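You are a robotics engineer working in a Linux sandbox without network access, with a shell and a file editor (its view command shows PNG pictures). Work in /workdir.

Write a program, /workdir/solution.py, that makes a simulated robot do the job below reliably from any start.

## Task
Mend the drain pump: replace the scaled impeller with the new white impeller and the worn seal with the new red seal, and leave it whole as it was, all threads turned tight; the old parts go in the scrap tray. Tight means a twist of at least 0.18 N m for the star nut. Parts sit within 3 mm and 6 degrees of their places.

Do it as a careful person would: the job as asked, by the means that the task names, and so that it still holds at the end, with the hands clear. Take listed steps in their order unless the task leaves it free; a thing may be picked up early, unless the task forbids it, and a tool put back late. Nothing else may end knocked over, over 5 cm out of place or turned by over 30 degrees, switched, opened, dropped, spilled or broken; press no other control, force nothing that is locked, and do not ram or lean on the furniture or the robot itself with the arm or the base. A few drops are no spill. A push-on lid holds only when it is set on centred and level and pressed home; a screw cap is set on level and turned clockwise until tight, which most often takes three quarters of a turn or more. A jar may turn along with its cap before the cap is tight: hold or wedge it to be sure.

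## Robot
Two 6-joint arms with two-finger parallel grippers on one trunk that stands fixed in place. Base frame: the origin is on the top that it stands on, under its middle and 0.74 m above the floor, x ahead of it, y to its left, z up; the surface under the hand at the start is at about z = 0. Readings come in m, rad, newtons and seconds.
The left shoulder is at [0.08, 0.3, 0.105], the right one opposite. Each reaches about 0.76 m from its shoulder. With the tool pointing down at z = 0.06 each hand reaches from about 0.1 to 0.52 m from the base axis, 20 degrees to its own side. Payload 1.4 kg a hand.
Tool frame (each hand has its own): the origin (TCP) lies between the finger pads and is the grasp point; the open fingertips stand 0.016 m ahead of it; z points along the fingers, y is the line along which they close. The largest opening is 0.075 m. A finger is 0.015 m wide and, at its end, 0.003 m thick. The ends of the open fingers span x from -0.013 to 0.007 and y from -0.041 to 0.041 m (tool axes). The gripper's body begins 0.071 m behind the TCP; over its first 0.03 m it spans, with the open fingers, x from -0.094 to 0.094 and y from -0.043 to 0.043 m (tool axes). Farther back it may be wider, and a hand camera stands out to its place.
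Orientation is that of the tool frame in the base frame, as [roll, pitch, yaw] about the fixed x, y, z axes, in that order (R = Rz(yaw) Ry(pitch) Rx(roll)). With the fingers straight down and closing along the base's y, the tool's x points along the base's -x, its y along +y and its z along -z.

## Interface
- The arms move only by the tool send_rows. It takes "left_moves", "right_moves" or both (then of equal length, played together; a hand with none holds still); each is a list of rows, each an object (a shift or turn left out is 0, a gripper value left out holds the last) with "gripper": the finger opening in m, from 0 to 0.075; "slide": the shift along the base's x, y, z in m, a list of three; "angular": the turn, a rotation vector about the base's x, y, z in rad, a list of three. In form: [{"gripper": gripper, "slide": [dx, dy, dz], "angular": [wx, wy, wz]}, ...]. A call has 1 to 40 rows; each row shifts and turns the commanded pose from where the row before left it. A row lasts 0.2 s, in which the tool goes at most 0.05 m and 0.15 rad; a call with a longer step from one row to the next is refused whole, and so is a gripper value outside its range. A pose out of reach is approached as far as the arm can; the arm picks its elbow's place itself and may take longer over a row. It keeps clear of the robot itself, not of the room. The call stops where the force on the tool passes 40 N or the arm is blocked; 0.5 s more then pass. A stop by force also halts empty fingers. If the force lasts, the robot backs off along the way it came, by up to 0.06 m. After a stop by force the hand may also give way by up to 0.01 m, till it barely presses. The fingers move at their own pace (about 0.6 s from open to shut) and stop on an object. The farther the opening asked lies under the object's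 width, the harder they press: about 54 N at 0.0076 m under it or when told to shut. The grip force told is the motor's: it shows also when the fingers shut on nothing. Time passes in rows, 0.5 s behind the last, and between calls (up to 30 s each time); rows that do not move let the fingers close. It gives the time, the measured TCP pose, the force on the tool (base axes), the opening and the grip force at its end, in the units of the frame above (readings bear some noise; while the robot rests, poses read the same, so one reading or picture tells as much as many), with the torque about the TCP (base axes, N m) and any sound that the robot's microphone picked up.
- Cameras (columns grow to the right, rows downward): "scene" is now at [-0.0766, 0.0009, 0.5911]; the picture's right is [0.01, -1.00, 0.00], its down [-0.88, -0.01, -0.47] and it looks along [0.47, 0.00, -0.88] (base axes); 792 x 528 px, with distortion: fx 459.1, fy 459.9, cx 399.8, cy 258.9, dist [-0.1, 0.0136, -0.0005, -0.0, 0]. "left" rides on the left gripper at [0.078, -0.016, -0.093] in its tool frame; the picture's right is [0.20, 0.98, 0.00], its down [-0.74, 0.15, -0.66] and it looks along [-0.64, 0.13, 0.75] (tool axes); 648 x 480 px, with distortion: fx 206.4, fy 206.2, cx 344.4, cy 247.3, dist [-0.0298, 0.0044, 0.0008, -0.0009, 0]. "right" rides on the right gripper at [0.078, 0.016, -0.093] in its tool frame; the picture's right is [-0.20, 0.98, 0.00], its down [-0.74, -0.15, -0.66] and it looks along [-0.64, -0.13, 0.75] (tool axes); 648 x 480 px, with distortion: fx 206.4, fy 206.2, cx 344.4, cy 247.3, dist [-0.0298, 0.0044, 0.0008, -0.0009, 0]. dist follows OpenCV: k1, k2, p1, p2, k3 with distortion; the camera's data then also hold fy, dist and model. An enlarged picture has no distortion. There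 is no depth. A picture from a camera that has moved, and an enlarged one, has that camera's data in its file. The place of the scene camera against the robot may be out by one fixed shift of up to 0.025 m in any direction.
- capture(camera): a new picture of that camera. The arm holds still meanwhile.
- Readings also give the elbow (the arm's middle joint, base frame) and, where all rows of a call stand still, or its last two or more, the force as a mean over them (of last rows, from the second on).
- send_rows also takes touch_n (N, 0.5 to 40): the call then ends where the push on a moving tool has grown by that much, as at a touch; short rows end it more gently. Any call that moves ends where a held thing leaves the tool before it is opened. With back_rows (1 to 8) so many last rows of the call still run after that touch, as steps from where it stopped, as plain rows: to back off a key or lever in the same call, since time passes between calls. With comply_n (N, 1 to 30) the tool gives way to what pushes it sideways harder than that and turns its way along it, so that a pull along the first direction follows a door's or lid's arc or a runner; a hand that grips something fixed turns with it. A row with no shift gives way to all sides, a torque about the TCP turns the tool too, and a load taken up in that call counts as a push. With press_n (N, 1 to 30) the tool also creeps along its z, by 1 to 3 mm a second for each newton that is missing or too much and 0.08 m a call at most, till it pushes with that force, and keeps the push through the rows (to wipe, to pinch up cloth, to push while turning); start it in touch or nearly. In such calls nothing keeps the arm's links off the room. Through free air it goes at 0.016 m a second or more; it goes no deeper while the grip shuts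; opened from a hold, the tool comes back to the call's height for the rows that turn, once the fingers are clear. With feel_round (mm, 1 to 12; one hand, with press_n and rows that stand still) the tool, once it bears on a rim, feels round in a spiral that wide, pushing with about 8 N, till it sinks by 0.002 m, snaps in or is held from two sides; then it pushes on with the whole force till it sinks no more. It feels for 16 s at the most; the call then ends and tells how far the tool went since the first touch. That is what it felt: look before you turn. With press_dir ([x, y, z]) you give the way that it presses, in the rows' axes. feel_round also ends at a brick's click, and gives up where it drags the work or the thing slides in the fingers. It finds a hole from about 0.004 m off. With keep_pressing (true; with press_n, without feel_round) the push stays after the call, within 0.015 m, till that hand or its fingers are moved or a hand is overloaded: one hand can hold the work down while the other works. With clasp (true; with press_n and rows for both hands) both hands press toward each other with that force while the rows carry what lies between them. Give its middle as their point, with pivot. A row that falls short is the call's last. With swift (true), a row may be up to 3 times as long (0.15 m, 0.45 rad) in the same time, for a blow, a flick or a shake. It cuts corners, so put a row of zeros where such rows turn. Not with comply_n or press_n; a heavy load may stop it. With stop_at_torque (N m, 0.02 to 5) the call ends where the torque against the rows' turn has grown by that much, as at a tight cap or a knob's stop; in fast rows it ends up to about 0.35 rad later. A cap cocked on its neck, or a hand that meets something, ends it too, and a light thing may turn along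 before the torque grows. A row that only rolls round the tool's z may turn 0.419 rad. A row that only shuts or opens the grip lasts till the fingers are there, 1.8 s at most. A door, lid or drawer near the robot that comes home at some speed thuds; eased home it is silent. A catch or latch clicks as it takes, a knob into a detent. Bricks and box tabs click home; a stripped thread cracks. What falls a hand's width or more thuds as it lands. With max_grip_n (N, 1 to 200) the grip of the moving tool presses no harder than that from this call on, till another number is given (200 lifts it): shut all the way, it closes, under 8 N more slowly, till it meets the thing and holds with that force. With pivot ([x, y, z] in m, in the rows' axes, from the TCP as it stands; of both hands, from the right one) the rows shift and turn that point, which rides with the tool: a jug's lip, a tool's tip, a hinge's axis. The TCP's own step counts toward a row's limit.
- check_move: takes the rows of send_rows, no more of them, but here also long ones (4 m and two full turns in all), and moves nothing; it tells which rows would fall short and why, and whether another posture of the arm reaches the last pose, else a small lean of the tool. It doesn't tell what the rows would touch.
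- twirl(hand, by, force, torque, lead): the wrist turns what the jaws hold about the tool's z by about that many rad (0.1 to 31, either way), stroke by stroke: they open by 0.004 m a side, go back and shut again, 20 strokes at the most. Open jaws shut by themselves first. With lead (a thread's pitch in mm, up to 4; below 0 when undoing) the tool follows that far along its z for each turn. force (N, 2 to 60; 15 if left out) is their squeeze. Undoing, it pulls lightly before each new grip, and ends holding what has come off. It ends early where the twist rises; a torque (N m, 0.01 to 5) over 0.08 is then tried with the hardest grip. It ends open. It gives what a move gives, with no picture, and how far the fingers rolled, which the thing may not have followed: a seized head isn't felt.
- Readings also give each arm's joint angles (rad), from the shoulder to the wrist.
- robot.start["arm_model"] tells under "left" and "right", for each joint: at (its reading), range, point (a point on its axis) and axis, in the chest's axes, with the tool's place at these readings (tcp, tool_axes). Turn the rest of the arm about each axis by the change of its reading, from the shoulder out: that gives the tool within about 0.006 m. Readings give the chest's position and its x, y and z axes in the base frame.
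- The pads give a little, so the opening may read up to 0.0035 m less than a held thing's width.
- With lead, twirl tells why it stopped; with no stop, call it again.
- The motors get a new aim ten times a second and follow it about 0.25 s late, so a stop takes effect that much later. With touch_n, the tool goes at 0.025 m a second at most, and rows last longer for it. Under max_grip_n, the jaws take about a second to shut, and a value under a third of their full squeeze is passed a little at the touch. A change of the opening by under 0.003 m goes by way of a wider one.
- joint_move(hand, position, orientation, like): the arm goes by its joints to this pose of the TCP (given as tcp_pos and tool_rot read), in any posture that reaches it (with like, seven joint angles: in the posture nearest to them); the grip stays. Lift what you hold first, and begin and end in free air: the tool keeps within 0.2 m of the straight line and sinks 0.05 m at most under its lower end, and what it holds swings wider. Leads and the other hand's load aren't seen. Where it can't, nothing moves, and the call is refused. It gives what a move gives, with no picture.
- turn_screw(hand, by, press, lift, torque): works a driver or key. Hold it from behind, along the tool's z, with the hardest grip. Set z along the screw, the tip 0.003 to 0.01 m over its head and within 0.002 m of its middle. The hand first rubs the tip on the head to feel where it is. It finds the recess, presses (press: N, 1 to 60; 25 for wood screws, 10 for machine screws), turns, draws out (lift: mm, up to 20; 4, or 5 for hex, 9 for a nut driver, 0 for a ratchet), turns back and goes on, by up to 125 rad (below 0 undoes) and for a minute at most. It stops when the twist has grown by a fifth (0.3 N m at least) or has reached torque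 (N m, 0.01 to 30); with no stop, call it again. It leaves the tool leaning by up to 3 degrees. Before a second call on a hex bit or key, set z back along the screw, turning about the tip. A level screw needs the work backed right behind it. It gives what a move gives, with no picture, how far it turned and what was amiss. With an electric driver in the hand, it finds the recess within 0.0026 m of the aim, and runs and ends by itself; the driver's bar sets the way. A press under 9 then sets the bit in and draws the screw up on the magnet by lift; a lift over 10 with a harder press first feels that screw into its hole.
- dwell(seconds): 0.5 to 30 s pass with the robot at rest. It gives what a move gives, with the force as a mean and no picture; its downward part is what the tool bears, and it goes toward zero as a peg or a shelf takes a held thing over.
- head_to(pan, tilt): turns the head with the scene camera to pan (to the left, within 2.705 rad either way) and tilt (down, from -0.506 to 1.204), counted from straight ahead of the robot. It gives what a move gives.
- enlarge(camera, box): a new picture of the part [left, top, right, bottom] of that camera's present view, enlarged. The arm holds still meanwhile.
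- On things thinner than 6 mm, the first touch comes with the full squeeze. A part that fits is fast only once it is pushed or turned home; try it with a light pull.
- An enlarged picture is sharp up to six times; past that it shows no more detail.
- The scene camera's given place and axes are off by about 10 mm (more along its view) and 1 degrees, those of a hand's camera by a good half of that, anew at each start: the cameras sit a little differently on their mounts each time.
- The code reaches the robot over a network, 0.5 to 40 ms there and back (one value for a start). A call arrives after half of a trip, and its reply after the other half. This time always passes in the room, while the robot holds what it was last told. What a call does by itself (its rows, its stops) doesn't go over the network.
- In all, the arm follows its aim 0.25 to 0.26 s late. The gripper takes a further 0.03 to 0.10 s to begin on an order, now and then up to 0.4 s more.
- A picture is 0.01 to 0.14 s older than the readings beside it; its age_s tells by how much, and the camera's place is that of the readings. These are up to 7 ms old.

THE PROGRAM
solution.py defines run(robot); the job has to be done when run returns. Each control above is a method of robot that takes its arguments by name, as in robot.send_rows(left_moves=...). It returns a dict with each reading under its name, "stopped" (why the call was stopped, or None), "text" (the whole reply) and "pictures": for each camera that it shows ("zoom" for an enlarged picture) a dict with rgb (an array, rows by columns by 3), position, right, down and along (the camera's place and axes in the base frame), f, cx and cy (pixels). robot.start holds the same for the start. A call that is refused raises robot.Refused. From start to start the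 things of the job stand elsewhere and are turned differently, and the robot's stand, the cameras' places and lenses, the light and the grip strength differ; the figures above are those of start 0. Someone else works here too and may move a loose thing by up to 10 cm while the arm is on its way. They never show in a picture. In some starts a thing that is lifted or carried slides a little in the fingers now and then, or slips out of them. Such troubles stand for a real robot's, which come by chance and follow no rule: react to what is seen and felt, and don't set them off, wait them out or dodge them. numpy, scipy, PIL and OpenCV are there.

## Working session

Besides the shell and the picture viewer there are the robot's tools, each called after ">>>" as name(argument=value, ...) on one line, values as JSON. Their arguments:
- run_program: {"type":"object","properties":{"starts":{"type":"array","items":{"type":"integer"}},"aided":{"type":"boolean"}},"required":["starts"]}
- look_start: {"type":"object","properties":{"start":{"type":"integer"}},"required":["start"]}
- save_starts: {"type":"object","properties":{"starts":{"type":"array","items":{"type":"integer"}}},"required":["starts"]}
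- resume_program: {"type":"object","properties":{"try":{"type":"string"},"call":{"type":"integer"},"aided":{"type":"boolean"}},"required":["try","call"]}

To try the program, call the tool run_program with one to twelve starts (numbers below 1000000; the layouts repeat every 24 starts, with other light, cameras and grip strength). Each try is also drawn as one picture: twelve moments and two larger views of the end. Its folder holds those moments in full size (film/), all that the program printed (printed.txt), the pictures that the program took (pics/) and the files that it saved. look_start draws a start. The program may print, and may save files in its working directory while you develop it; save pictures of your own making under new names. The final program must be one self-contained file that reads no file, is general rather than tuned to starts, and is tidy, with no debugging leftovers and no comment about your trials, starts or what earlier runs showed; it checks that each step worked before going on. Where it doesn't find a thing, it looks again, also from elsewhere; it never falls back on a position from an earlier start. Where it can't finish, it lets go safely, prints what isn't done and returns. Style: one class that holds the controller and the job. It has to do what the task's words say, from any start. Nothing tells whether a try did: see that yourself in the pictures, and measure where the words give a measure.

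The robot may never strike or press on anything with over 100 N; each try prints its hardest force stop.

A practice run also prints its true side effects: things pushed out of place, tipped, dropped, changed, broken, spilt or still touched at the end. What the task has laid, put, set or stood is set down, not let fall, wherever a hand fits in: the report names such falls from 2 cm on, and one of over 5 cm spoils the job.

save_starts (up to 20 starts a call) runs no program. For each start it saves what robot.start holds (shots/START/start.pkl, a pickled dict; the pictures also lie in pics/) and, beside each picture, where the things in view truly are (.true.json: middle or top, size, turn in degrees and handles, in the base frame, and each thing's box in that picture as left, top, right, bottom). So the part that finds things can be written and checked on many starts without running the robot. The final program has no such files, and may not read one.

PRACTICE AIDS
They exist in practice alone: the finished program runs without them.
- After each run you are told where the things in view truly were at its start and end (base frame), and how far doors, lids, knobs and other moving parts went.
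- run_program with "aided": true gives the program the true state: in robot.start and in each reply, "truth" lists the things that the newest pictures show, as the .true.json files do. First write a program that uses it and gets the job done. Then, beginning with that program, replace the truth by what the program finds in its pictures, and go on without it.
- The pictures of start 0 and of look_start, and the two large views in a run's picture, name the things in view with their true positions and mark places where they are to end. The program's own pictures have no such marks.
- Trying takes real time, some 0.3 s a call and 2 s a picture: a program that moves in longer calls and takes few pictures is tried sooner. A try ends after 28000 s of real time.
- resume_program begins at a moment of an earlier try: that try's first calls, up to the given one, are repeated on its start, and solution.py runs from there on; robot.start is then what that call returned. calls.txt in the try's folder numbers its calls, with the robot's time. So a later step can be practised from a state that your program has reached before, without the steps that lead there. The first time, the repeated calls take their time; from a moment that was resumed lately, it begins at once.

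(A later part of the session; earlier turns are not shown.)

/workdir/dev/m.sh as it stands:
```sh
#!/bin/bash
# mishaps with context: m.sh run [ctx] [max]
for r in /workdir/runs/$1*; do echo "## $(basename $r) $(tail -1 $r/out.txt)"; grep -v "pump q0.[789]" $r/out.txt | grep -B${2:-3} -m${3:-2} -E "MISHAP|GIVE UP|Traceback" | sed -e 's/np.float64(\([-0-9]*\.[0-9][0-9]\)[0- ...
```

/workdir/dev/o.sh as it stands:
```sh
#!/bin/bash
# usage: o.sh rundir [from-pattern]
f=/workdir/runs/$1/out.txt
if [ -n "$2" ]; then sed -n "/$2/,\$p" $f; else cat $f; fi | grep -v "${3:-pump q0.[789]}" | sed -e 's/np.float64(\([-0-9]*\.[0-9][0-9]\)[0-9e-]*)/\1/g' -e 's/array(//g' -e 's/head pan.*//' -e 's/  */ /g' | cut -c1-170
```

>>> run_program(starts=[4,8,9,11,12,13,14,15], aided=true)

```text
start 4: the program ran to its end; ended at 1090 s after 706 calls; force stops 0; side effects: none; picture: runs/016_start4/film.png
truly, at the start (base frame, m): white impeller middle [0.289, -0.167, 0.027], turned -168.0 degrees; red seal middle [0.131, -0.517, 0.021], turned -111.0 degrees; pump housing middle [0.167, -0.15, 0.091], turned -90.0 degrees; clamp ring middle [0.2, -0.15, 0.097], turned -90.0 degrees; star nut middle [0.243, -0.15, 0.105], turned -90.0 degrees; star nut middle [0.156, -0.1, 0.105], turned -90.0 degrees; star nut middle [0.156, -0.2, 0.105], turned -90.0 degrees; worn seal middle [0.185, -0.15, 0.058], turned -90.0 degrees; scrap top [0.234, 0.171, 0.004], turned -126.0 degrees; pump leaflet middle [0.505, -0.152, 0.133], turned -91.0 degrees; scrap tray middle [0.234, 0.171, 0.015], turned -126.0 degrees; bench meter middle [0.49, -0.61, 0.045], turned -90.0 degrees; spares block middle [0.143, -0.487, 0.011], turned -111.0 degrees; second bench meter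 range knob middle [0.363, -0.671, 0.05], turned to 0.0 degrees (shut 0.0, open 180.0)
truly, at the end (base frame, m): red seal middle [0.185, -0.15, 0.058], turned -33.0 degrees; pump housing middle [0.167, -0.15, 0.091], turned -90.0 degrees; clamp ring middle [0.2, -0.15, 0.097], turned -90.0 degrees; star nut middle [0.243, -0.15, 0.105], turned -45.0 degrees; star nut middle [0.156, -0.1, 0.105], turned -64.0 degrees; star nut middle [0.156, -0.2, 0.105], turned -128.0 degrees; scaled impeller middle [0.213, 0.138, 0.031], turned -64.0 degrees; worn seal middle [0.25, 0.193, 0.007], turned -152.0 degrees; scrap top [0.231, 0.166, 0.004], turned -126.0 degrees; spares block middle [0.143, -0.486, 0.011], turned -111.0 degrees; second bench meter range knob middle [0.363, -0.671, 0.05], turned to 0.0 degrees (shut 0.0, open 180.0); bench meter middle [0.49, -0.61, 0.045], turned -90.0 degrees; scrap tray middle [0.231, 0.166, 0.015], turned -126.0 degrees
truly, parts that move: second bench meter range knob turns from 0 (shut) to 180 (open) degrees: 0 at the start, 0 to 0 on the way, 0 at the end

start 8: the program ran to its end; ended at 1076 s after 706 calls; force stops 0; side effects: none; picture: runs/016_start8/film.png
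truly, at the start (base frame, m): white impeller middle [0.232, -0.35, 0.027], turned 138.0 degrees; red seal middle [0.148, -0.53, 0.021], turned -64.0 degrees; pump housing middle [0.167, -0.15, 0.091], turned -90.0 degrees; clamp ring middle [0.2, -0.15, 0.097], turned -90.0 degrees; star nut middle [0.243, -0.15, 0.105], turned -90.0 degrees; star nut middle [0.156, -0.1, 0.105], turned -90.0 degrees; star nut middle [0.156, -0.2, 0.105], turned -90.0 degrees; worn seal middle [0.185, -0.15, 0.058], turned -90.0 degrees; scrap top [0.162, 0.104, 0.004], turned -62.0 degrees; pump leaflet middle [0.472, -0.174, 0.133], turned -94.0 degrees; spares block middle [0.134, -0.501, 0.011], turned -64.0 degrees; scrap tray middle [0.162, 0.104, 0.015], turned -62.0 degrees; bench meter middle [0.49, -0.61, 0.045], turned -90.0 degrees; second bench meter range knob middle [0.363, -0.671, 0.05], turned to 0.0 degrees (shut 0.0, open 180.0)
truly, at the end (base frame, m): red seal middle [0.185, -0.151, 0.058], turned 4.0 degrees; pump housing middle [0.167, -0.15, 0.091], turned -91.0 degrees; clamp ring middle [0.2, -0.151, 0.097], turned -90.0 degrees; star nut middle [0.243, -0.15, 0.105], turned 7.0 degrees; star nut middle [0.156, -0.1, 0.105], turned -44.0 degrees; star nut middle [0.156, -0.2, 0.105], turned -89.0 degrees; scaled impeller middle [0.146, 0.138, 0.031], turned 53.0 degrees; worn seal middle [0.179, 0.079, 0.007], turned -16.0 degrees; scrap top [0.162, 0.104, 0.004], turned -62.0 degrees; spares block middle [0.134, -0.501, 0.011], turned -64.0 degrees; second bench meter range knob middle [0.363, -0.671, 0.05], turned to 0.0 degrees (shut 0.0, open 180.0); bench meter middle [0.49, -0.61, 0.045], turned -90.0 degrees; scrap tray middle [0.162, 0.104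, 0.015], turned -62.0 degrees; pump leaflet middle [0.472, -0.174, 0.133], turned -94.0 degrees
truly, parts that move: second bench meter range knob turns from 0 (shut) to 180 (open) degrees: 0 at the start, 0 to 0 on the way, 0 at the end

start 9: the program ran to its end; ended at 1031 s after 713 calls; force stops 0; side effects: none; picture: runs/016_start9/film.png
truly, at the start (base frame, m): white impeller middle [0.308, 0.279, 0.027], turned 97.0 degrees; red seal middle [0.171, -0.149, 0.021], turned -59.0 degrees; pump housing middle [0.167, 0.15, 0.091], turned -90.0 degrees; clamp ring middle [0.2, 0.15, 0.097], turned -90.0 degrees; star nut middle [0.243, 0.15, 0.105], turned -90.0 degrees; star nut middle [0.156, 0.2, 0.105], turned -90.0 degrees; star nut middle [0.156, 0.1, 0.105], turned -90.0 degrees; worn seal middle [0.185, 0.15, 0.058], turned -90.0 degrees; scrap top [0.198, 0.503, 0.004], turned -112.0 degrees; second bench meter range knob middle [0.363, -0.371, 0.05], turned to 0.0 degrees (shut 0.0, open 180.0); bench meter middle [0.49, -0.31, 0.045], turned -90.0 degrees; pump leaflet middle [0.509, 0.097, 0.133], turned -92.0 degrees; scrap tray middle [0.198, 0.503, 0.015], turned -112.0 degrees; spares block middle [0.154, -0.122, 0.011], turned -59.0 degrees; notebook middle [0.505, -0.594, 0.007], turned -95.0 degrees
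truly, at the end (base frame, m): white impeller middle [0.186, 0.15, 0.053], turned 51.0 degrees; red seal middle [0.185, 0.15, 0.058], turned -53.0 degrees; pump housing middle [0.166, 0.151, 0.091], turned -90.0 degrees; clamp ring middle [0.2, 0.151, 0.097], turned -90.0 degrees; star nut middle [0.243, 0.15, 0.105], turned -93.0 degrees; star nut middle [0.156, 0.2, 0.105], turned -85.0 degrees; star nut middle [0.156, 0.1, 0.105], turned -86.0 degrees; scrap tray middle [0.193, 0.506, 0.015], turned -112.0 degrees; second bench meter range knob middle [0.363, -0.371, 0.05], turned to 0.0 degrees (shut 0.0, open 180.0); door lock middle [0.135, -0.745, 0.01], turned -82.0 degrees; notebook middle [0.505, -0.594, 0.007], turned -95.0 degrees; bench meter middle [0.49, -0.31, 0.045], turned -90.0 degrees; brown mailer left inner wall middle [0.097, -0.86, 0.002], turned to 0.0 degrees (shut 90.0, open 0.0); spares block middle [0.154, -0.121, 0.011], turned -59.0 degrees; brown mailer left wall top middle [0.097, -0.894, 0.002], turned to 0.0 degrees (shut 90.0, open 0.0)
truly, parts that move: second bench meter range knob turns from 0 (shut) to 180 (open) degrees: 0 at the start, 0 to 0 on the way, 0 at the end; brown mailer left inner wall turns from 90 (shut) to 0 (open) degrees: 0 at the start, 0 to 0 on the way, 0 at the end; brown mailer left wall top turns from 90 (shut) to 0 (open) degrees: 0 at the start, 0 to 0 on the way, 0 at the end

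start 11: the program ran to its end; ended at 1122 s after 736 calls; force stops 0; side effects: none; picture: runs/016_start11/film.png
truly, at the start (base frame, m): white impeller middle [0.059, -0.143, 0.027], turned -34.0 degrees; red seal middle [0.24, -0.222, 0.021], turned -97.0 degrees; pump housing middle [0.167, 0.05, 0.091], turned -90.0 degrees; clamp ring middle [0.2, 0.05, 0.097], turned -90.0 degrees; star nut middle [0.243, 0.05, 0.105], turned -90.0 degrees; star nut middle [0.156, 0.1, 0.105], turned -90.0 degrees; star nut middle [0.156, 0.0, 0.105], turned -90.0 degrees; worn seal middle [0.185, 0.05, 0.058], turned -90.0 degrees; scrap top [0.264, 0.251, 0.004], turned -98.0 degrees; bench meter middle [0.49, -0.41, 0.045], turned -90.0 degrees; second bench meter range knob middle [0.363, -0.471, 0.05], turned to 0.0 degrees (shut 0.0, open 180.0); scrap tray middle [0.264, 0.251, 0.015], turned -98.0 degrees; spares block middle [0.244, -0.19, 0.011], turned -97.0 degrees; pump leaflet middle [0.478, 0.051, 0.133], turned -94.0 degrees; notebook middle [0.505, -0.694, 0.007], turned -95.0 degrees
truly, at the end (base frame, m): red seal middle [0.185, 0.05, 0.058], turned -117.0 degrees; pump housing middle [0.166, 0.05, 0.091], turned -90.0 degrees; clamp ring middle [0.199, 0.05, 0.097], turned -90.0 degrees; star nut middle [0.243, 0.05, 0.105], turned -38.0 degrees; star nut middle [0.156, 0.1, 0.105], turned 15.0 degrees; star nut middle [0.156, 0.0, 0.105], turned -34.0 degrees; scaled impeller middle [0.265, 0.223, 0.031], turned -46.0 degrees; worn seal middle [0.269, 0.286, 0.007], turned -95.0 degrees; scrap top [0.264, 0.257, 0.004], turned -98.0 degrees; second bench meter range knob middle [0.363, -0.471, 0.05], turned to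 0.0 degrees (shut 0.0, open 180.0); scrap tray middle [0.264, 0.257, 0.015], turned -98.0 degrees; bench meter middle [0.49, -0.41, 0.045], turned -90.0 degrees; spares block middle [0.244, -0.19, 0.011], turned -97.0 degrees; door lock middle [0.135, -0.845, 0.01], turned -82.0 degrees; notebook middle [0.505, -0.694, 0.007], turned -95.0 degrees
truly, parts that move: second bench meter range knob turns from 0 (shut) to 180 (open) degrees: 0 at the start, 0 to 0 on the way, 0 at the end

start 12: the program ran to its end; ended at 1142 s after 745 calls; force stops 0; side effects: none; picture: runs/016_start12/film.png
truly, at the start (base frame, m): white impeller middle [0.232, -0.255, 0.027], turned -52.0 degrees; red seal middle [0.192, -0.091, 0.021], turned -73.0 degrees; pump housing middle [0.167, 0.15, 0.091], turned -90.0 degrees; clamp ring middle [0.2, 0.15, 0.097], turned -90.0 degrees; star nut middle [0.243, 0.15, 0.105], turned -90.0 degrees; star nut middle [0.156, 0.2, 0.105], turned -90.0 degrees; star nut middle [0.156, 0.1, 0.105], turned -90.0 degrees; worn seal middle [0.185, 0.15, 0.058], turned -90.0 degrees; scrap top [0.185, 0.476, 0.004], turned -57.0 degrees; second bench meter range knob middle [0.363, -0.371, 0.05], turned to 0.0 degrees (shut 0.0, open 180.0); bench meter middle [0.49, -0.31, 0.045], turned -90.0 degrees; pump leaflet middle [0.47, 0.25, 0.133], turned -104.0 degrees; scrap tray middle [0.185, 0.476, 0.015], turned -57.0 degrees; spares block middle [0.182, -0.06, 0.011], turned -73.0 degrees; notebook middle [0.505, -0.594, 0.007], turned -95.0 degrees
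truly, at the end (base frame, m): red seal middle [0.185, 0.15, 0.058], turned -5.0 degrees; pump housing middle [0.166, 0.15, 0.091], turned -90.0 degrees; clamp ring middle [0.2, 0.15, 0.097], turned -90.0 degrees; star nut middle [0.243, 0.15, 0.105], turned -54.0 degrees; star nut middle [0.156, 0.2, 0.105], turned -38.0 degrees; star nut middle [0.156, 0.1, 0.105], turned 6.0 degrees; worn seal middle [0.201, 0.455, 0.007], turned -40.0 degrees; scrap top [0.18, 0.479, 0.004], turned -57.0 degrees; scrap tray middle [0.18, 0.479, 0.015], turned -57.0 degrees; second bench meter range knob middle [0.363, -0.371, 0.05], turned to 0.0 degrees (shut 0.0, open 180.0); door lock middle [0.135, -0.745, 0.01], turned -82.0 degrees; notebook middle [0.505, -0.594, 0.007], turned -95.0 degrees; bench meter middle [0.49, -0.31, 0.045], turned -90.0 degrees; pump leaflet middle [0.47, 0.25, 0.133], turned -104.0 degrees; brown mailer left inner wall middle [0.097, -0.86, 0.002], turned to 0.0 degrees (shut 90.0, open 0.0); brown mailer left wall top middle [0.097, -0.894, 0.002], turned to 0.0 degrees (shut 90.0, open 0.0)
truly, parts that move: second bench meter range knob turns from 0 (shut) to 180 (open) degrees: 0 at the start, 0 to 0 on the way, 0 at the end; brown mailer left inner wall turns from 90 (shut) to 0 (open) degrees: 0 at the start, 0 to 0 on the way, 0 at the end; brown mailer left wall top turns from 90 (shut) to 0 (open) degrees: 0 at the start, 0 to 0 on the way, 0 at the end

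start 13: the program ran to its end; ended at 1078 s after 718 calls; force stops 0; side effects: none; picture: runs/016_start13/film.png
truly, at the start (base frame, m): white impeller middle [0.204, -0.233, 0.027], turned 120.0 degrees; red seal middle [0.269, -0.392, 0.021], turned -52.0 degrees; pump housing middle [0.167, -0.05, 0.091], turned -90.0 degrees; clamp ring middle [0.2, -0.05, 0.097], turned -90.0 degrees; star nut middle [0.243, -0.05, 0.105], turned -90.0 degrees; star nut middle [0.156, 0.0, 0.105], turned -90.0 degrees; star nut middle [0.156, -0.1, 0.105], turned -90.0 degrees; worn seal middle [0.185, -0.05, 0.058], turned -90.0 degrees; scrap top [0.224, 0.197, 0.004], turned -83.0 degrees; spares block middle [0.25, -0.367, 0.011], turned -52.0 degrees; scrap tray middle [0.224, 0.197, 0.015], turned -83.0 degrees; pump leaflet middle [0.467, -0.097, 0.133], turned -83.0 degrees; second bench meter range knob middle [0.363, -0.571, 0.05], turned to 0.0 degrees (shut 0.0, open 180.0); bench meter middle [0.49, -0.51, 0.045], turned -90.0 degrees
truly, at the end (base frame, m): red seal middle [0.185, -0.05, 0.058], turned 56.0 degrees; pump housing middle [0.167, -0.05, 0.091], turned -90.0 degrees; clamp ring middle [0.2, -0.05, 0.097], turned -91.0 degrees; star nut middle [0.243, -0.05, 0.105], turned -36.0 degrees; star nut middle [0.156, 0.0, 0.105], turned -81.0 degrees; star nut middle [0.156, -0.1, 0.105], turned 90.0 degrees; scaled impeller middle [0.224, 0.23, 0.031], turned -86.0 degrees; worn seal middle [0.231, 0.168, 0.007], turned -128.0 degrees; scrap top [0.224, 0.197, 0.004], turned -83.0 degrees; second bench meter range knob middle [0.363, -0.571, 0.05], turned to 0.0 degrees (shut 0.0, open 180.0); spares block middle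 [0.251, -0.367, 0.011], turned -51.0 degrees; bench meter middle [0.49, -0.51, 0.045], turned -90.0 degrees; scrap tray middle [0.224, 0.197, 0.015], turned -83.0 degrees
truly, parts that move: second bench meter range knob turns from 0 (shut) to 180 (open) degrees: 0 at the start, 0 to 0 on the way, 0 at the end

start 14: the program ran to its end; ended at 1112 s after 735 calls; force stops 0; side effects: none; picture: runs/016_start14/film.png
truly, at the start (base frame, m): white impeller middle [0.171, -0.01, 0.027], turned 178.0 degrees; red seal middle [0.265, -0.214, 0.021], turned -92.0 degrees; pump housing middle [0.167, 0.15, 0.091], turned -90.0 degrees; clamp ring middle [0.2, 0.15, 0.097], turned -90.0 degrees; star nut middle [0.243, 0.15, 0.105], turned -90.0 degrees; star nut middle [0.156, 0.2, 0.105], turned -90.0 degrees; star nut middle [0.156, 0.1, 0.105], turned -90.0 degrees; scrap top [0.175, 0.494, 0.004], turned -64.0 degrees; second bench meter range knob middle [0.363, -0.371, 0.05], turned to 0.0 degrees (shut 0.0, open 180.0); bench meter middle [0.49, -0.31, 0.045], turned -90.0 degrees; pump leaflet middle [0.464, 0.264, 0.133], turned -104.0 degrees; spares block middle [0.266, -0.182, 0.011], turned -92.0 degrees; scrap tray middle [0.175, 0.494, 0.015], turned -64.0 degrees; notebook middle [0.505, -0.594, 0.007], turned -95.0 degrees
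truly, at the end (base frame, m): red seal middle [0.185, 0.15, 0.058], turned -82.0 degrees; pump housing middle [0.167, 0.15, 0.091], turned -90.0 degrees; clamp ring middle [0.179, 0.138, 0.097], turned 150.0 degrees; star nut middle [0.243, 0.15, 0.105], turned -43.0 degrees; star nut middle [0.156, 0.2, 0.105], turned -44.0 degrees; star nut middle [0.156, 0.1, 0.105], turned -40.0 degrees; worn seal middle [0.187, 0.47, 0.007], turned -37.0 degrees; scrap top [0.17, 0.497, 0.004], turned -64.0 degrees; scrap tray middle [0.17, 0.497, 0.015], turned -64.0 degrees; second bench meter range knob middle [0.363, -0.371, 0.05], turned to 0.0 degrees (shut 0.0, open 180.0); door lock middle [0.135, -0.745, 0.01], turned -82.0 degrees; notebook middle [0.505, -0.594, 0.007], turned -95.0 degrees; pump leaflet middle [0.464, 0.264, 0.133], turned -104.0 degrees; spares block middle [0.266, -0.181, 0.011], turned -92.0 degrees; bench meter middle [0.49, -0.31, 0.045], turned -90.0 degrees; brown mailer left inner wall middle [0.097, -0.86, 0.002], turned to 0.0 degrees (shut 90.0, open 0.0)
truly, parts that move: second bench meter range knob turns from 0 (shut) to 180 (open) degrees: 0 at the start, 0 to 0 on the way, 0 at the end; brown mailer left inner wall turns from 90 (shut) to 0 (open) degrees: 0 at the start, 0 to 0 on the way, 0 at the end; brown mailer left wall top turns from 90 (shut) to 0 (open) degrees: 0 at the start, 0 to 0 on the way, 0 at the end

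start 15: the program ran to its end; ended at 1118 s after 740 calls; force stops 0; side effects: none; picture: runs/016_start15/film.png
truly, at the start (base frame, m): white impeller middle [0.289, -0.027, 0.027], turned -131.0 degrees; red seal middle [0.256, -0.524, 0.021], turned -75.0 degrees; pump housing middle [0.167, -0.15, 0.091], turned -90.0 degrees; clamp ring middle [0.2, -0.15, 0.097], turned -90.0 degrees; star nut middle [0.243, -0.15, 0.105], turned -90.0 degrees; star nut middle [0.156, -0.1, 0.105], turned -90.0 degrees; star nut middle [0.156, -0.2, 0.105], turned -90.0 degrees; scrap top [0.264, 0.138, 0.004], turned -61.0 degrees; pump leaflet middle [0.498, -0.223, 0.133], turned -96.0 degrees; scrap tray middle [0.264, 0.138, 0.015], turned -61.0 degrees; spares block middle [0.248, -0.493, 0.011], turned -75.0 degrees; bench meter middle [0.49, -0.61, 0.045], turned -90.0 degrees
truly, at the end (base frame, m): red seal middle [0.185, -0.149, 0.058], turned 2.0 degrees; pump housing middle [0.166, -0.15, 0.091], turned -90.0 degrees; clamp ring middle [0.2, -0.15, 0.097], turned -90.0 degrees; star nut middle [0.243, -0.15, 0.105], turned 4.0 degrees; star nut middle [0.156, -0.1, 0.105], turned -21.0 degrees; star nut middle [0.156, -0.2, 0.105], turned -53.0 degrees; scaled impeller middle [0.252, 0.175, 0.031], turned -73.0 degrees; worn seal middle [0.279, 0.115, 0.007], turned 45.0 degrees; scrap top [0.267, 0.141, 0.004], turned -61.0 degrees; spares block middle [0.248, -0.493, 0.011], turned -75.0 degrees; second bench meter range knob middle [0.363, -0.671, 0.05], turned to 0.0 degrees (shut 0.0, open 180.0); bench meter middle [0.49, -0.61, 0.045], turned -90.0 degrees; scrap tray middle [0.267, 0.141, 0.015], turned -61.0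 degrees; pump leaflet middle [0.498, -0.223, 0.133], turned -96.0 degrees
truly, parts that move: second bench meter range knob turns from 0 (shut) to 180 (open) degrees: 0 at the start, 0 to 0 on the way, 0 at the end
```

```bash
cd /workdir; dev/m.sh 016 5 6 | cut -c1-200 | head -100; grep -h "^[0-9/]* held" runs/016*/out.txt | python3 -c "
import sys,re,numpy as np
for l in sys.stdin:
    v=np.array(re.findall(r'\[(.*)\]',l)[0].split(),float)
    if np.abs(v[:3]).max()>3.5 or np.abs(v[3:5]).max()>4 or float(re.findall(r'q([\d.]+)',l)[0])<.65: print(l.strip())
"; grep -c slack runs/016*/out.txt | tr '\n' ' '
```

```text
## 016_start11 736/1122 END real 1391
## 016_start12 745/1142 END real 1429
438/685 relocate clamp ring 0.7032216 [-1.6 2.4 -1.3]
440/689 standing q0.85 [-0.3 -0.1 0.9 0.7 1. 0.1]
442/691 standing q0.86 [ 0.7 -0.3 -0.4 0.7 1.1 -0.1]
445/695 held q0.90 moved [-0.7 0.4 0.3 0.8 1.2 0.1]
447/698 short stopped in row 8 (left hand): the held thing left the tool; the commanded pose is now the measured one stopped in row 8 (left hand): the held thing left the tool; the commanded
447/698 MISHAP ('a part slipped out of the fingers') 
## 016_start13 718/1078 END real 1313
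## 016_start14 735/1112 END real 1345
## 016_start15 740/1118 END real 1361
551/819 plan second nut right -2.1 [ 0. 0. 1.]
552/824 slack [ 0.2 -2.2 29.6 -0. 0. 0. ]
553/824 relocate second nut 0.2907495 [ -40.9 -120.3 4.2]
554/824 search second nut 0.4207876 [ 348.3 -118.5 -0. ]
556/831 search second nut 0.78265435 [215.4 -1.3 -2.2]
556/831 MISHAP ('the second nut does not stay in one place') 
## 016_start4 706/1090 END real 1338
## 016_start8 706/1076 END real 1364
## 016_start9 713/1031 END real 1349
66/141 held q0.87 moved [-4.2 -0.1  1.1 -0.8  0.1 52. ]
135/265 held q0.87 moved [-4.7 -0.  -0.1 -0.5  0.1 44.8]
196/375 held q0.73 moved [-3.7  0.1 -0.1 -0.6  0.7 12.2]
312/536 held q0.88 moved [-1.1  1.2 -5.   1.   1.1 -3. ]
runs/016_start11/out.txt:0 runs/016_start12/out.txt:0 runs/016_start13/out.txt:0 runs/016_start14/out.txt:0 runs/016_start15/out.txt:4 runs/016_start4/out.txt:0 runs/016_start8/out.txt:0 runs/016_start9/out.txt:0 
```

```bash
cd /workdir; dev/o.sh 016_start12 "fit the clamp" | head -24; echo; dev/o.sh 016_start15 | grep -E "slack|park|set down" ; dev/o.sh 016_start15 "screw on the second" | head -34; cat > dev/tr.py <<'E'
import pickle,sys
run,a,b,name=sys.argv[1],int(sys.argv[2]),int(sys.argv[3]),sys.argv[4]
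d='/workdir/runs/'+run; L=pickle.load(open(d+'/log.pkl','rb')); base=pickle.load(open(d+'/end.pkl','rb'))['base']; last=None
for i in range(a-1-base,min(b-base,len(L))):
    l=L[i]; h='left' if 'left_moves' in l['k'] else 'right'; r=l['r']
    T=[([round(v*1e3) for v in t['centre']],t['yaw'],t['tilt']) for t in l['truth'] or [] if t['name']==name]
    s=''
    if l['name']=='send_rows': s='%d rows t%.1f %s w%.1f F%s %s %s'%(len(l['k'][h+'_moves']),r['clock'],[round(v*1e3) for v in r[h+'_tcp_pos']],r[h+'_gripper_width']*1e3,r[h+'_ft_force'],(r['stopped'] or '')[:50],[x for x in r['text'].split('\n') if 'ound' in x or 'hear' in x] or '')
    if s or T!=last: print(i+1+base,s,T if T!=last else ''); last=T
E
python3 dev/tr.py 016_start12 443 452 "clamp ring"; python3 dev/tr.py 016_start15 549 562 "star nut"
```

```text
435/675 ===== fit the clamp ring
436/675 plan clamp ring left -14.7 [ 0. 0. 0.]
438/685 relocate clamp ring 0.7032216 [-1.6 2.4 -1.3]
440/689 standing q0.85 [-0.3 -0.1 0.9 0.7 1. 0.1]
442/691 standing q0.86 [ 0.7 -0.3 -0.4 0.7 1.1 -0.1]
445/695 held q0.90 moved [-0.7 0.4 0.3 0.8 1.2 0.1]
447/698 short stopped in row 8 (left hand): the held thing left the tool; the commanded pose is now the measured one stopped in row 8 (left hand): the held thing left the
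447/698 MISHAP LookupError('a part slipped out of the fingers') 
450/701 relocate clamp ring 0.8172368 [ -3.3 6.4 -155.9]
451/701 plan clamp ring left -14.7 [ 0. 0. 0.]
453/707 relocate clamp ring 0.7338032 [ 1.2 -1.3 1. ]
455/710 standing q0.91 [ 0.2 0. 0.7 0.9 1.2 -0. ]
457/713 standing q0.85 [-0.5 0.6 -0.4 0.8 1.1 0.1]
460/717 held q0.89 moved [-0.7 -0.2 0.6 0.8 1.1 0.2]
464/726 held q0.89 moved [ 0. 0. -0. 0. 0. 0.]
464/726 line up 37.0 [-0.8 -0.1 44.3 -0.1 -0.1 0.3]
467/727 held q0.90 moved [ 0. 0. 0. 0. -0. -0.]
467/727 line up 37.0 [-0.5 0.5 36.6 -0. -0.1 0.3]
485/739 held q0.92 moved [ 0. -0.2 0.1 -0.8 0. 0. ]
485/739 inserted clamp ring aside 0.5 above 0.5 askew 0.3 [-0.1, -0.4, 4.3]
490/742 fitted clamp ring q0.82 aside 0.6 above 0.3 askew 0.4 TRUE [200, 150, 97] yaw -90.0 tilt 0
490/742 ===== screw on the first nut
491/742 plan first nut left -0.6 [ 0. 0. 0.]
493/749 relocate first nut 0.88565594 [ 2.9 -1.8 -5.3]

70/145 park first nut [140. -4. 0.] [ 0. 0. -0.3]
80/157 set down first nut [139.3 -3.5 2.2] lag 5.3 [-0.5, 0.3, 3.1]
138/264 park second nut [212. -4. 0.] [ 0. 0. 0.8]
149/276 set down second nut [211.8 -4.6 0.7] lag 5.5 [-0.4, -0.1, 2.7]
200/376 park third nut [ 248. -292. 0.] [ 0. -0. -0.1]
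211/390 set down third nut [ 247.8 -292.9 -0.4] lag 5.4 [0.7, -0.7, 4.8]
224/406 park clamp ring [ 116. -568. 0.] [-0. -0. 0.2]
235/421 set down clamp ring [ 115.5 -568.8 1.2] lag 5.5 [0.5, 0.4, 4.9]
248/440 park housing [ 308. -340. 0.] [-0. -0. 1.4]
259/452 set down housing [ 308.4 -339.6 -0.3] lag 5.3 [0.5, 0.1, 4.1]
282/483 set down worn seal [ 279.1 114. 12.2] lag 5.4 [0.4, 2.0, 2.8]
306/517 set down scaled impeller [ 249.2 176.8 6. ] lag 4.9 [-0.3, -0.9, 0.4]
542/807 slack [ -0.7 0.7 -27.8 0. -0. -0. ]
546/813 slack [ 0.8 -0.1 26.5 -0. 0. 0. ]
549/819 slack [ 0.1 1.4 -28.8 0. -0. -0. ]
552/824 slack [ 0.2 -2.2 29.6 -0. 0. 0. ]
537/795 ===== screw on the second nut
538/795 plan second nut right -2.0 [ 0. 0. 1.]
540/801 relocate second nut 0.4329162 [ -35.8 -123.1 -0.6]
541/801 plan second nut right -55.5 [ 0. 0. 1.]
542/807 slack [ -0.7 0.7 -27.8 0. -0. -0. ]
543/807 relocate second nut 0.34248465 [ 40.4 -44.2 -0.5]
544/807 search second nut 0.956295 [213.9 -4.8 -1.9]
545/807 plan second nut right -2.2 [ 0. 0. 1.]
546/813 slack [ 0.8 -0.1 26.5 -0. 0. 0. ]
547/813 relocate second nut 0.41222373 [ -39. -123.4 2.4]
548/813 plan second nut right -53.9 [ 0. 0. 1.2]
549/819 slack [ 0.1 1.4 -28.8 0. -0. -0. ]
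550/819 relocate second nut 0.51641977 [ 37.9 120.6 -4.4]
551/819 plan second nut right -2.1 [ 0. 0. 1.]
552/824 slack [ 0.2 -2.2 29.6 -0. 0. 0. ]
553/824 relocate second nut 0.2907495 [ -40.9 -120.3 4.2]
554/824 search second nut 0.4207876 [ 348.3 -118.5 -0. ]
556/831 search second nut 0.78265435 [215.4 -1.3 -2.2]
556/831 MISHAP LookupError('the second nut does not stay in one place') 
559/834 plan second nut right -2.6 [ 0. 0. 1.]
561/841 relocate second nut 0.50862783 [-4.4 1.7 -4.3]
563/844 standing q0.89 [-1.2 -3.3 8. 0.1 0. 0.9]
565/846 standing q0.90 [ 0.5 -0.8 0.4 0.5 0. -0.3]
569/851 held q0.89 moved [-1.2 0.3 -0. 0.8 0.2 0.7]
573/856 held q0.89 moved [-0. 0. 0. 0. -0.1 -0.2]
573/856 line up 14.5 [ 0.8 0.5 26.1 0.4 -0.3 -0. ]
576/857 held q0.85 moved [-0. -0. 0. -0.1 0. -0.1]
576/857 line up 14.5 [-0.1 -0.7 14.8 0.1 -0. -0. ]
585/863 held q0.87 moved [-0.1 -0. -0.1 -0.1 0.2 0.1]
585/863 inserted second nut aside 0.2 above 7.0 askew 0.4 [0.6, 1.3, 4.5]
596/886 nut q0.80 aside 0.2 above 5.5 askew 0.3 TRUE [156, -100, 109] yaw 140.0 tilt 0
608/911 nut q0.80 aside 0.2 above 3.4 askew 0.3 TRUE [156, -100, 107] yaw 179.0 tilt 0
620/936 nut q0.79 aside 0.3 above 1.5 askew 0.5 TRUE [156, -100, 105] yaw -144.0 tilt 0
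626/949 short stopped in row 2 (right hand): the torque grew by the amount asked; the commanded pose is now the measured one stopped in row 2 (right hand): the torque gre
443 1 rows t693.0 [69, 599, 27] w48.8 F[0.5, 3.4, 1.1]   [([60, 607, 9], 44.0, 0)]
444 9 rows t695.3 [69, 597, 50] w48.8 F[0.3, 0.0, -0.4]   [([60, 607, 32], 44.0, 1)]
447 39 rows t697.6 [71, 595, 181] w19.5 F[-0.3, 1.6, -0.6] stopped in row 8 (left hand): the held thing left   [([60, 611, 9], 44.0, 0)]
448 1 rows t698.6 [71, 593, 180] w31.6 F[-0.1, 0.6, -0.5]   
449 7 rows t700.7 [71, 594, 184] w74.9 F[0.4, -0.8, -0.1]   
452 11 rows t707.3 [68, 601, 98] w64.0 F[0.2, 0.0, 0.3]   
549 20 rows t818.8 [172, -122, 121] w40.0 F[-2.9, 2.8, 29.0]   [([243, -150, 105], 7.0, 0), ([212, -5, 13], 46.0, 0), ([250, -292, 13], -91.0, 0)]
552 17 rows t824.2 [214, 2, 59] w40.0 F[0.0, 0.3, -0.9]   
555 23 rows t830.8 [176, -106, 186] w75.0 F[1.1, 0.4, 0.0]   
557 1 rows t832.2 [176, -106, 186] w75.0 F[0.1, -0.1, -0.5]   
558 7 rows t834.1 [176, -106, 186] w75.0 F[-0.5, -0.3, 0.4]   
560 22 rows t841.4 [214, 6, 92] w40.2 F[0.2, -0.5, 0.7]   
562 7 rows t844.0 [212, 7, 48] w40.2 F[-0.3, -0.8, 0.6]   
```

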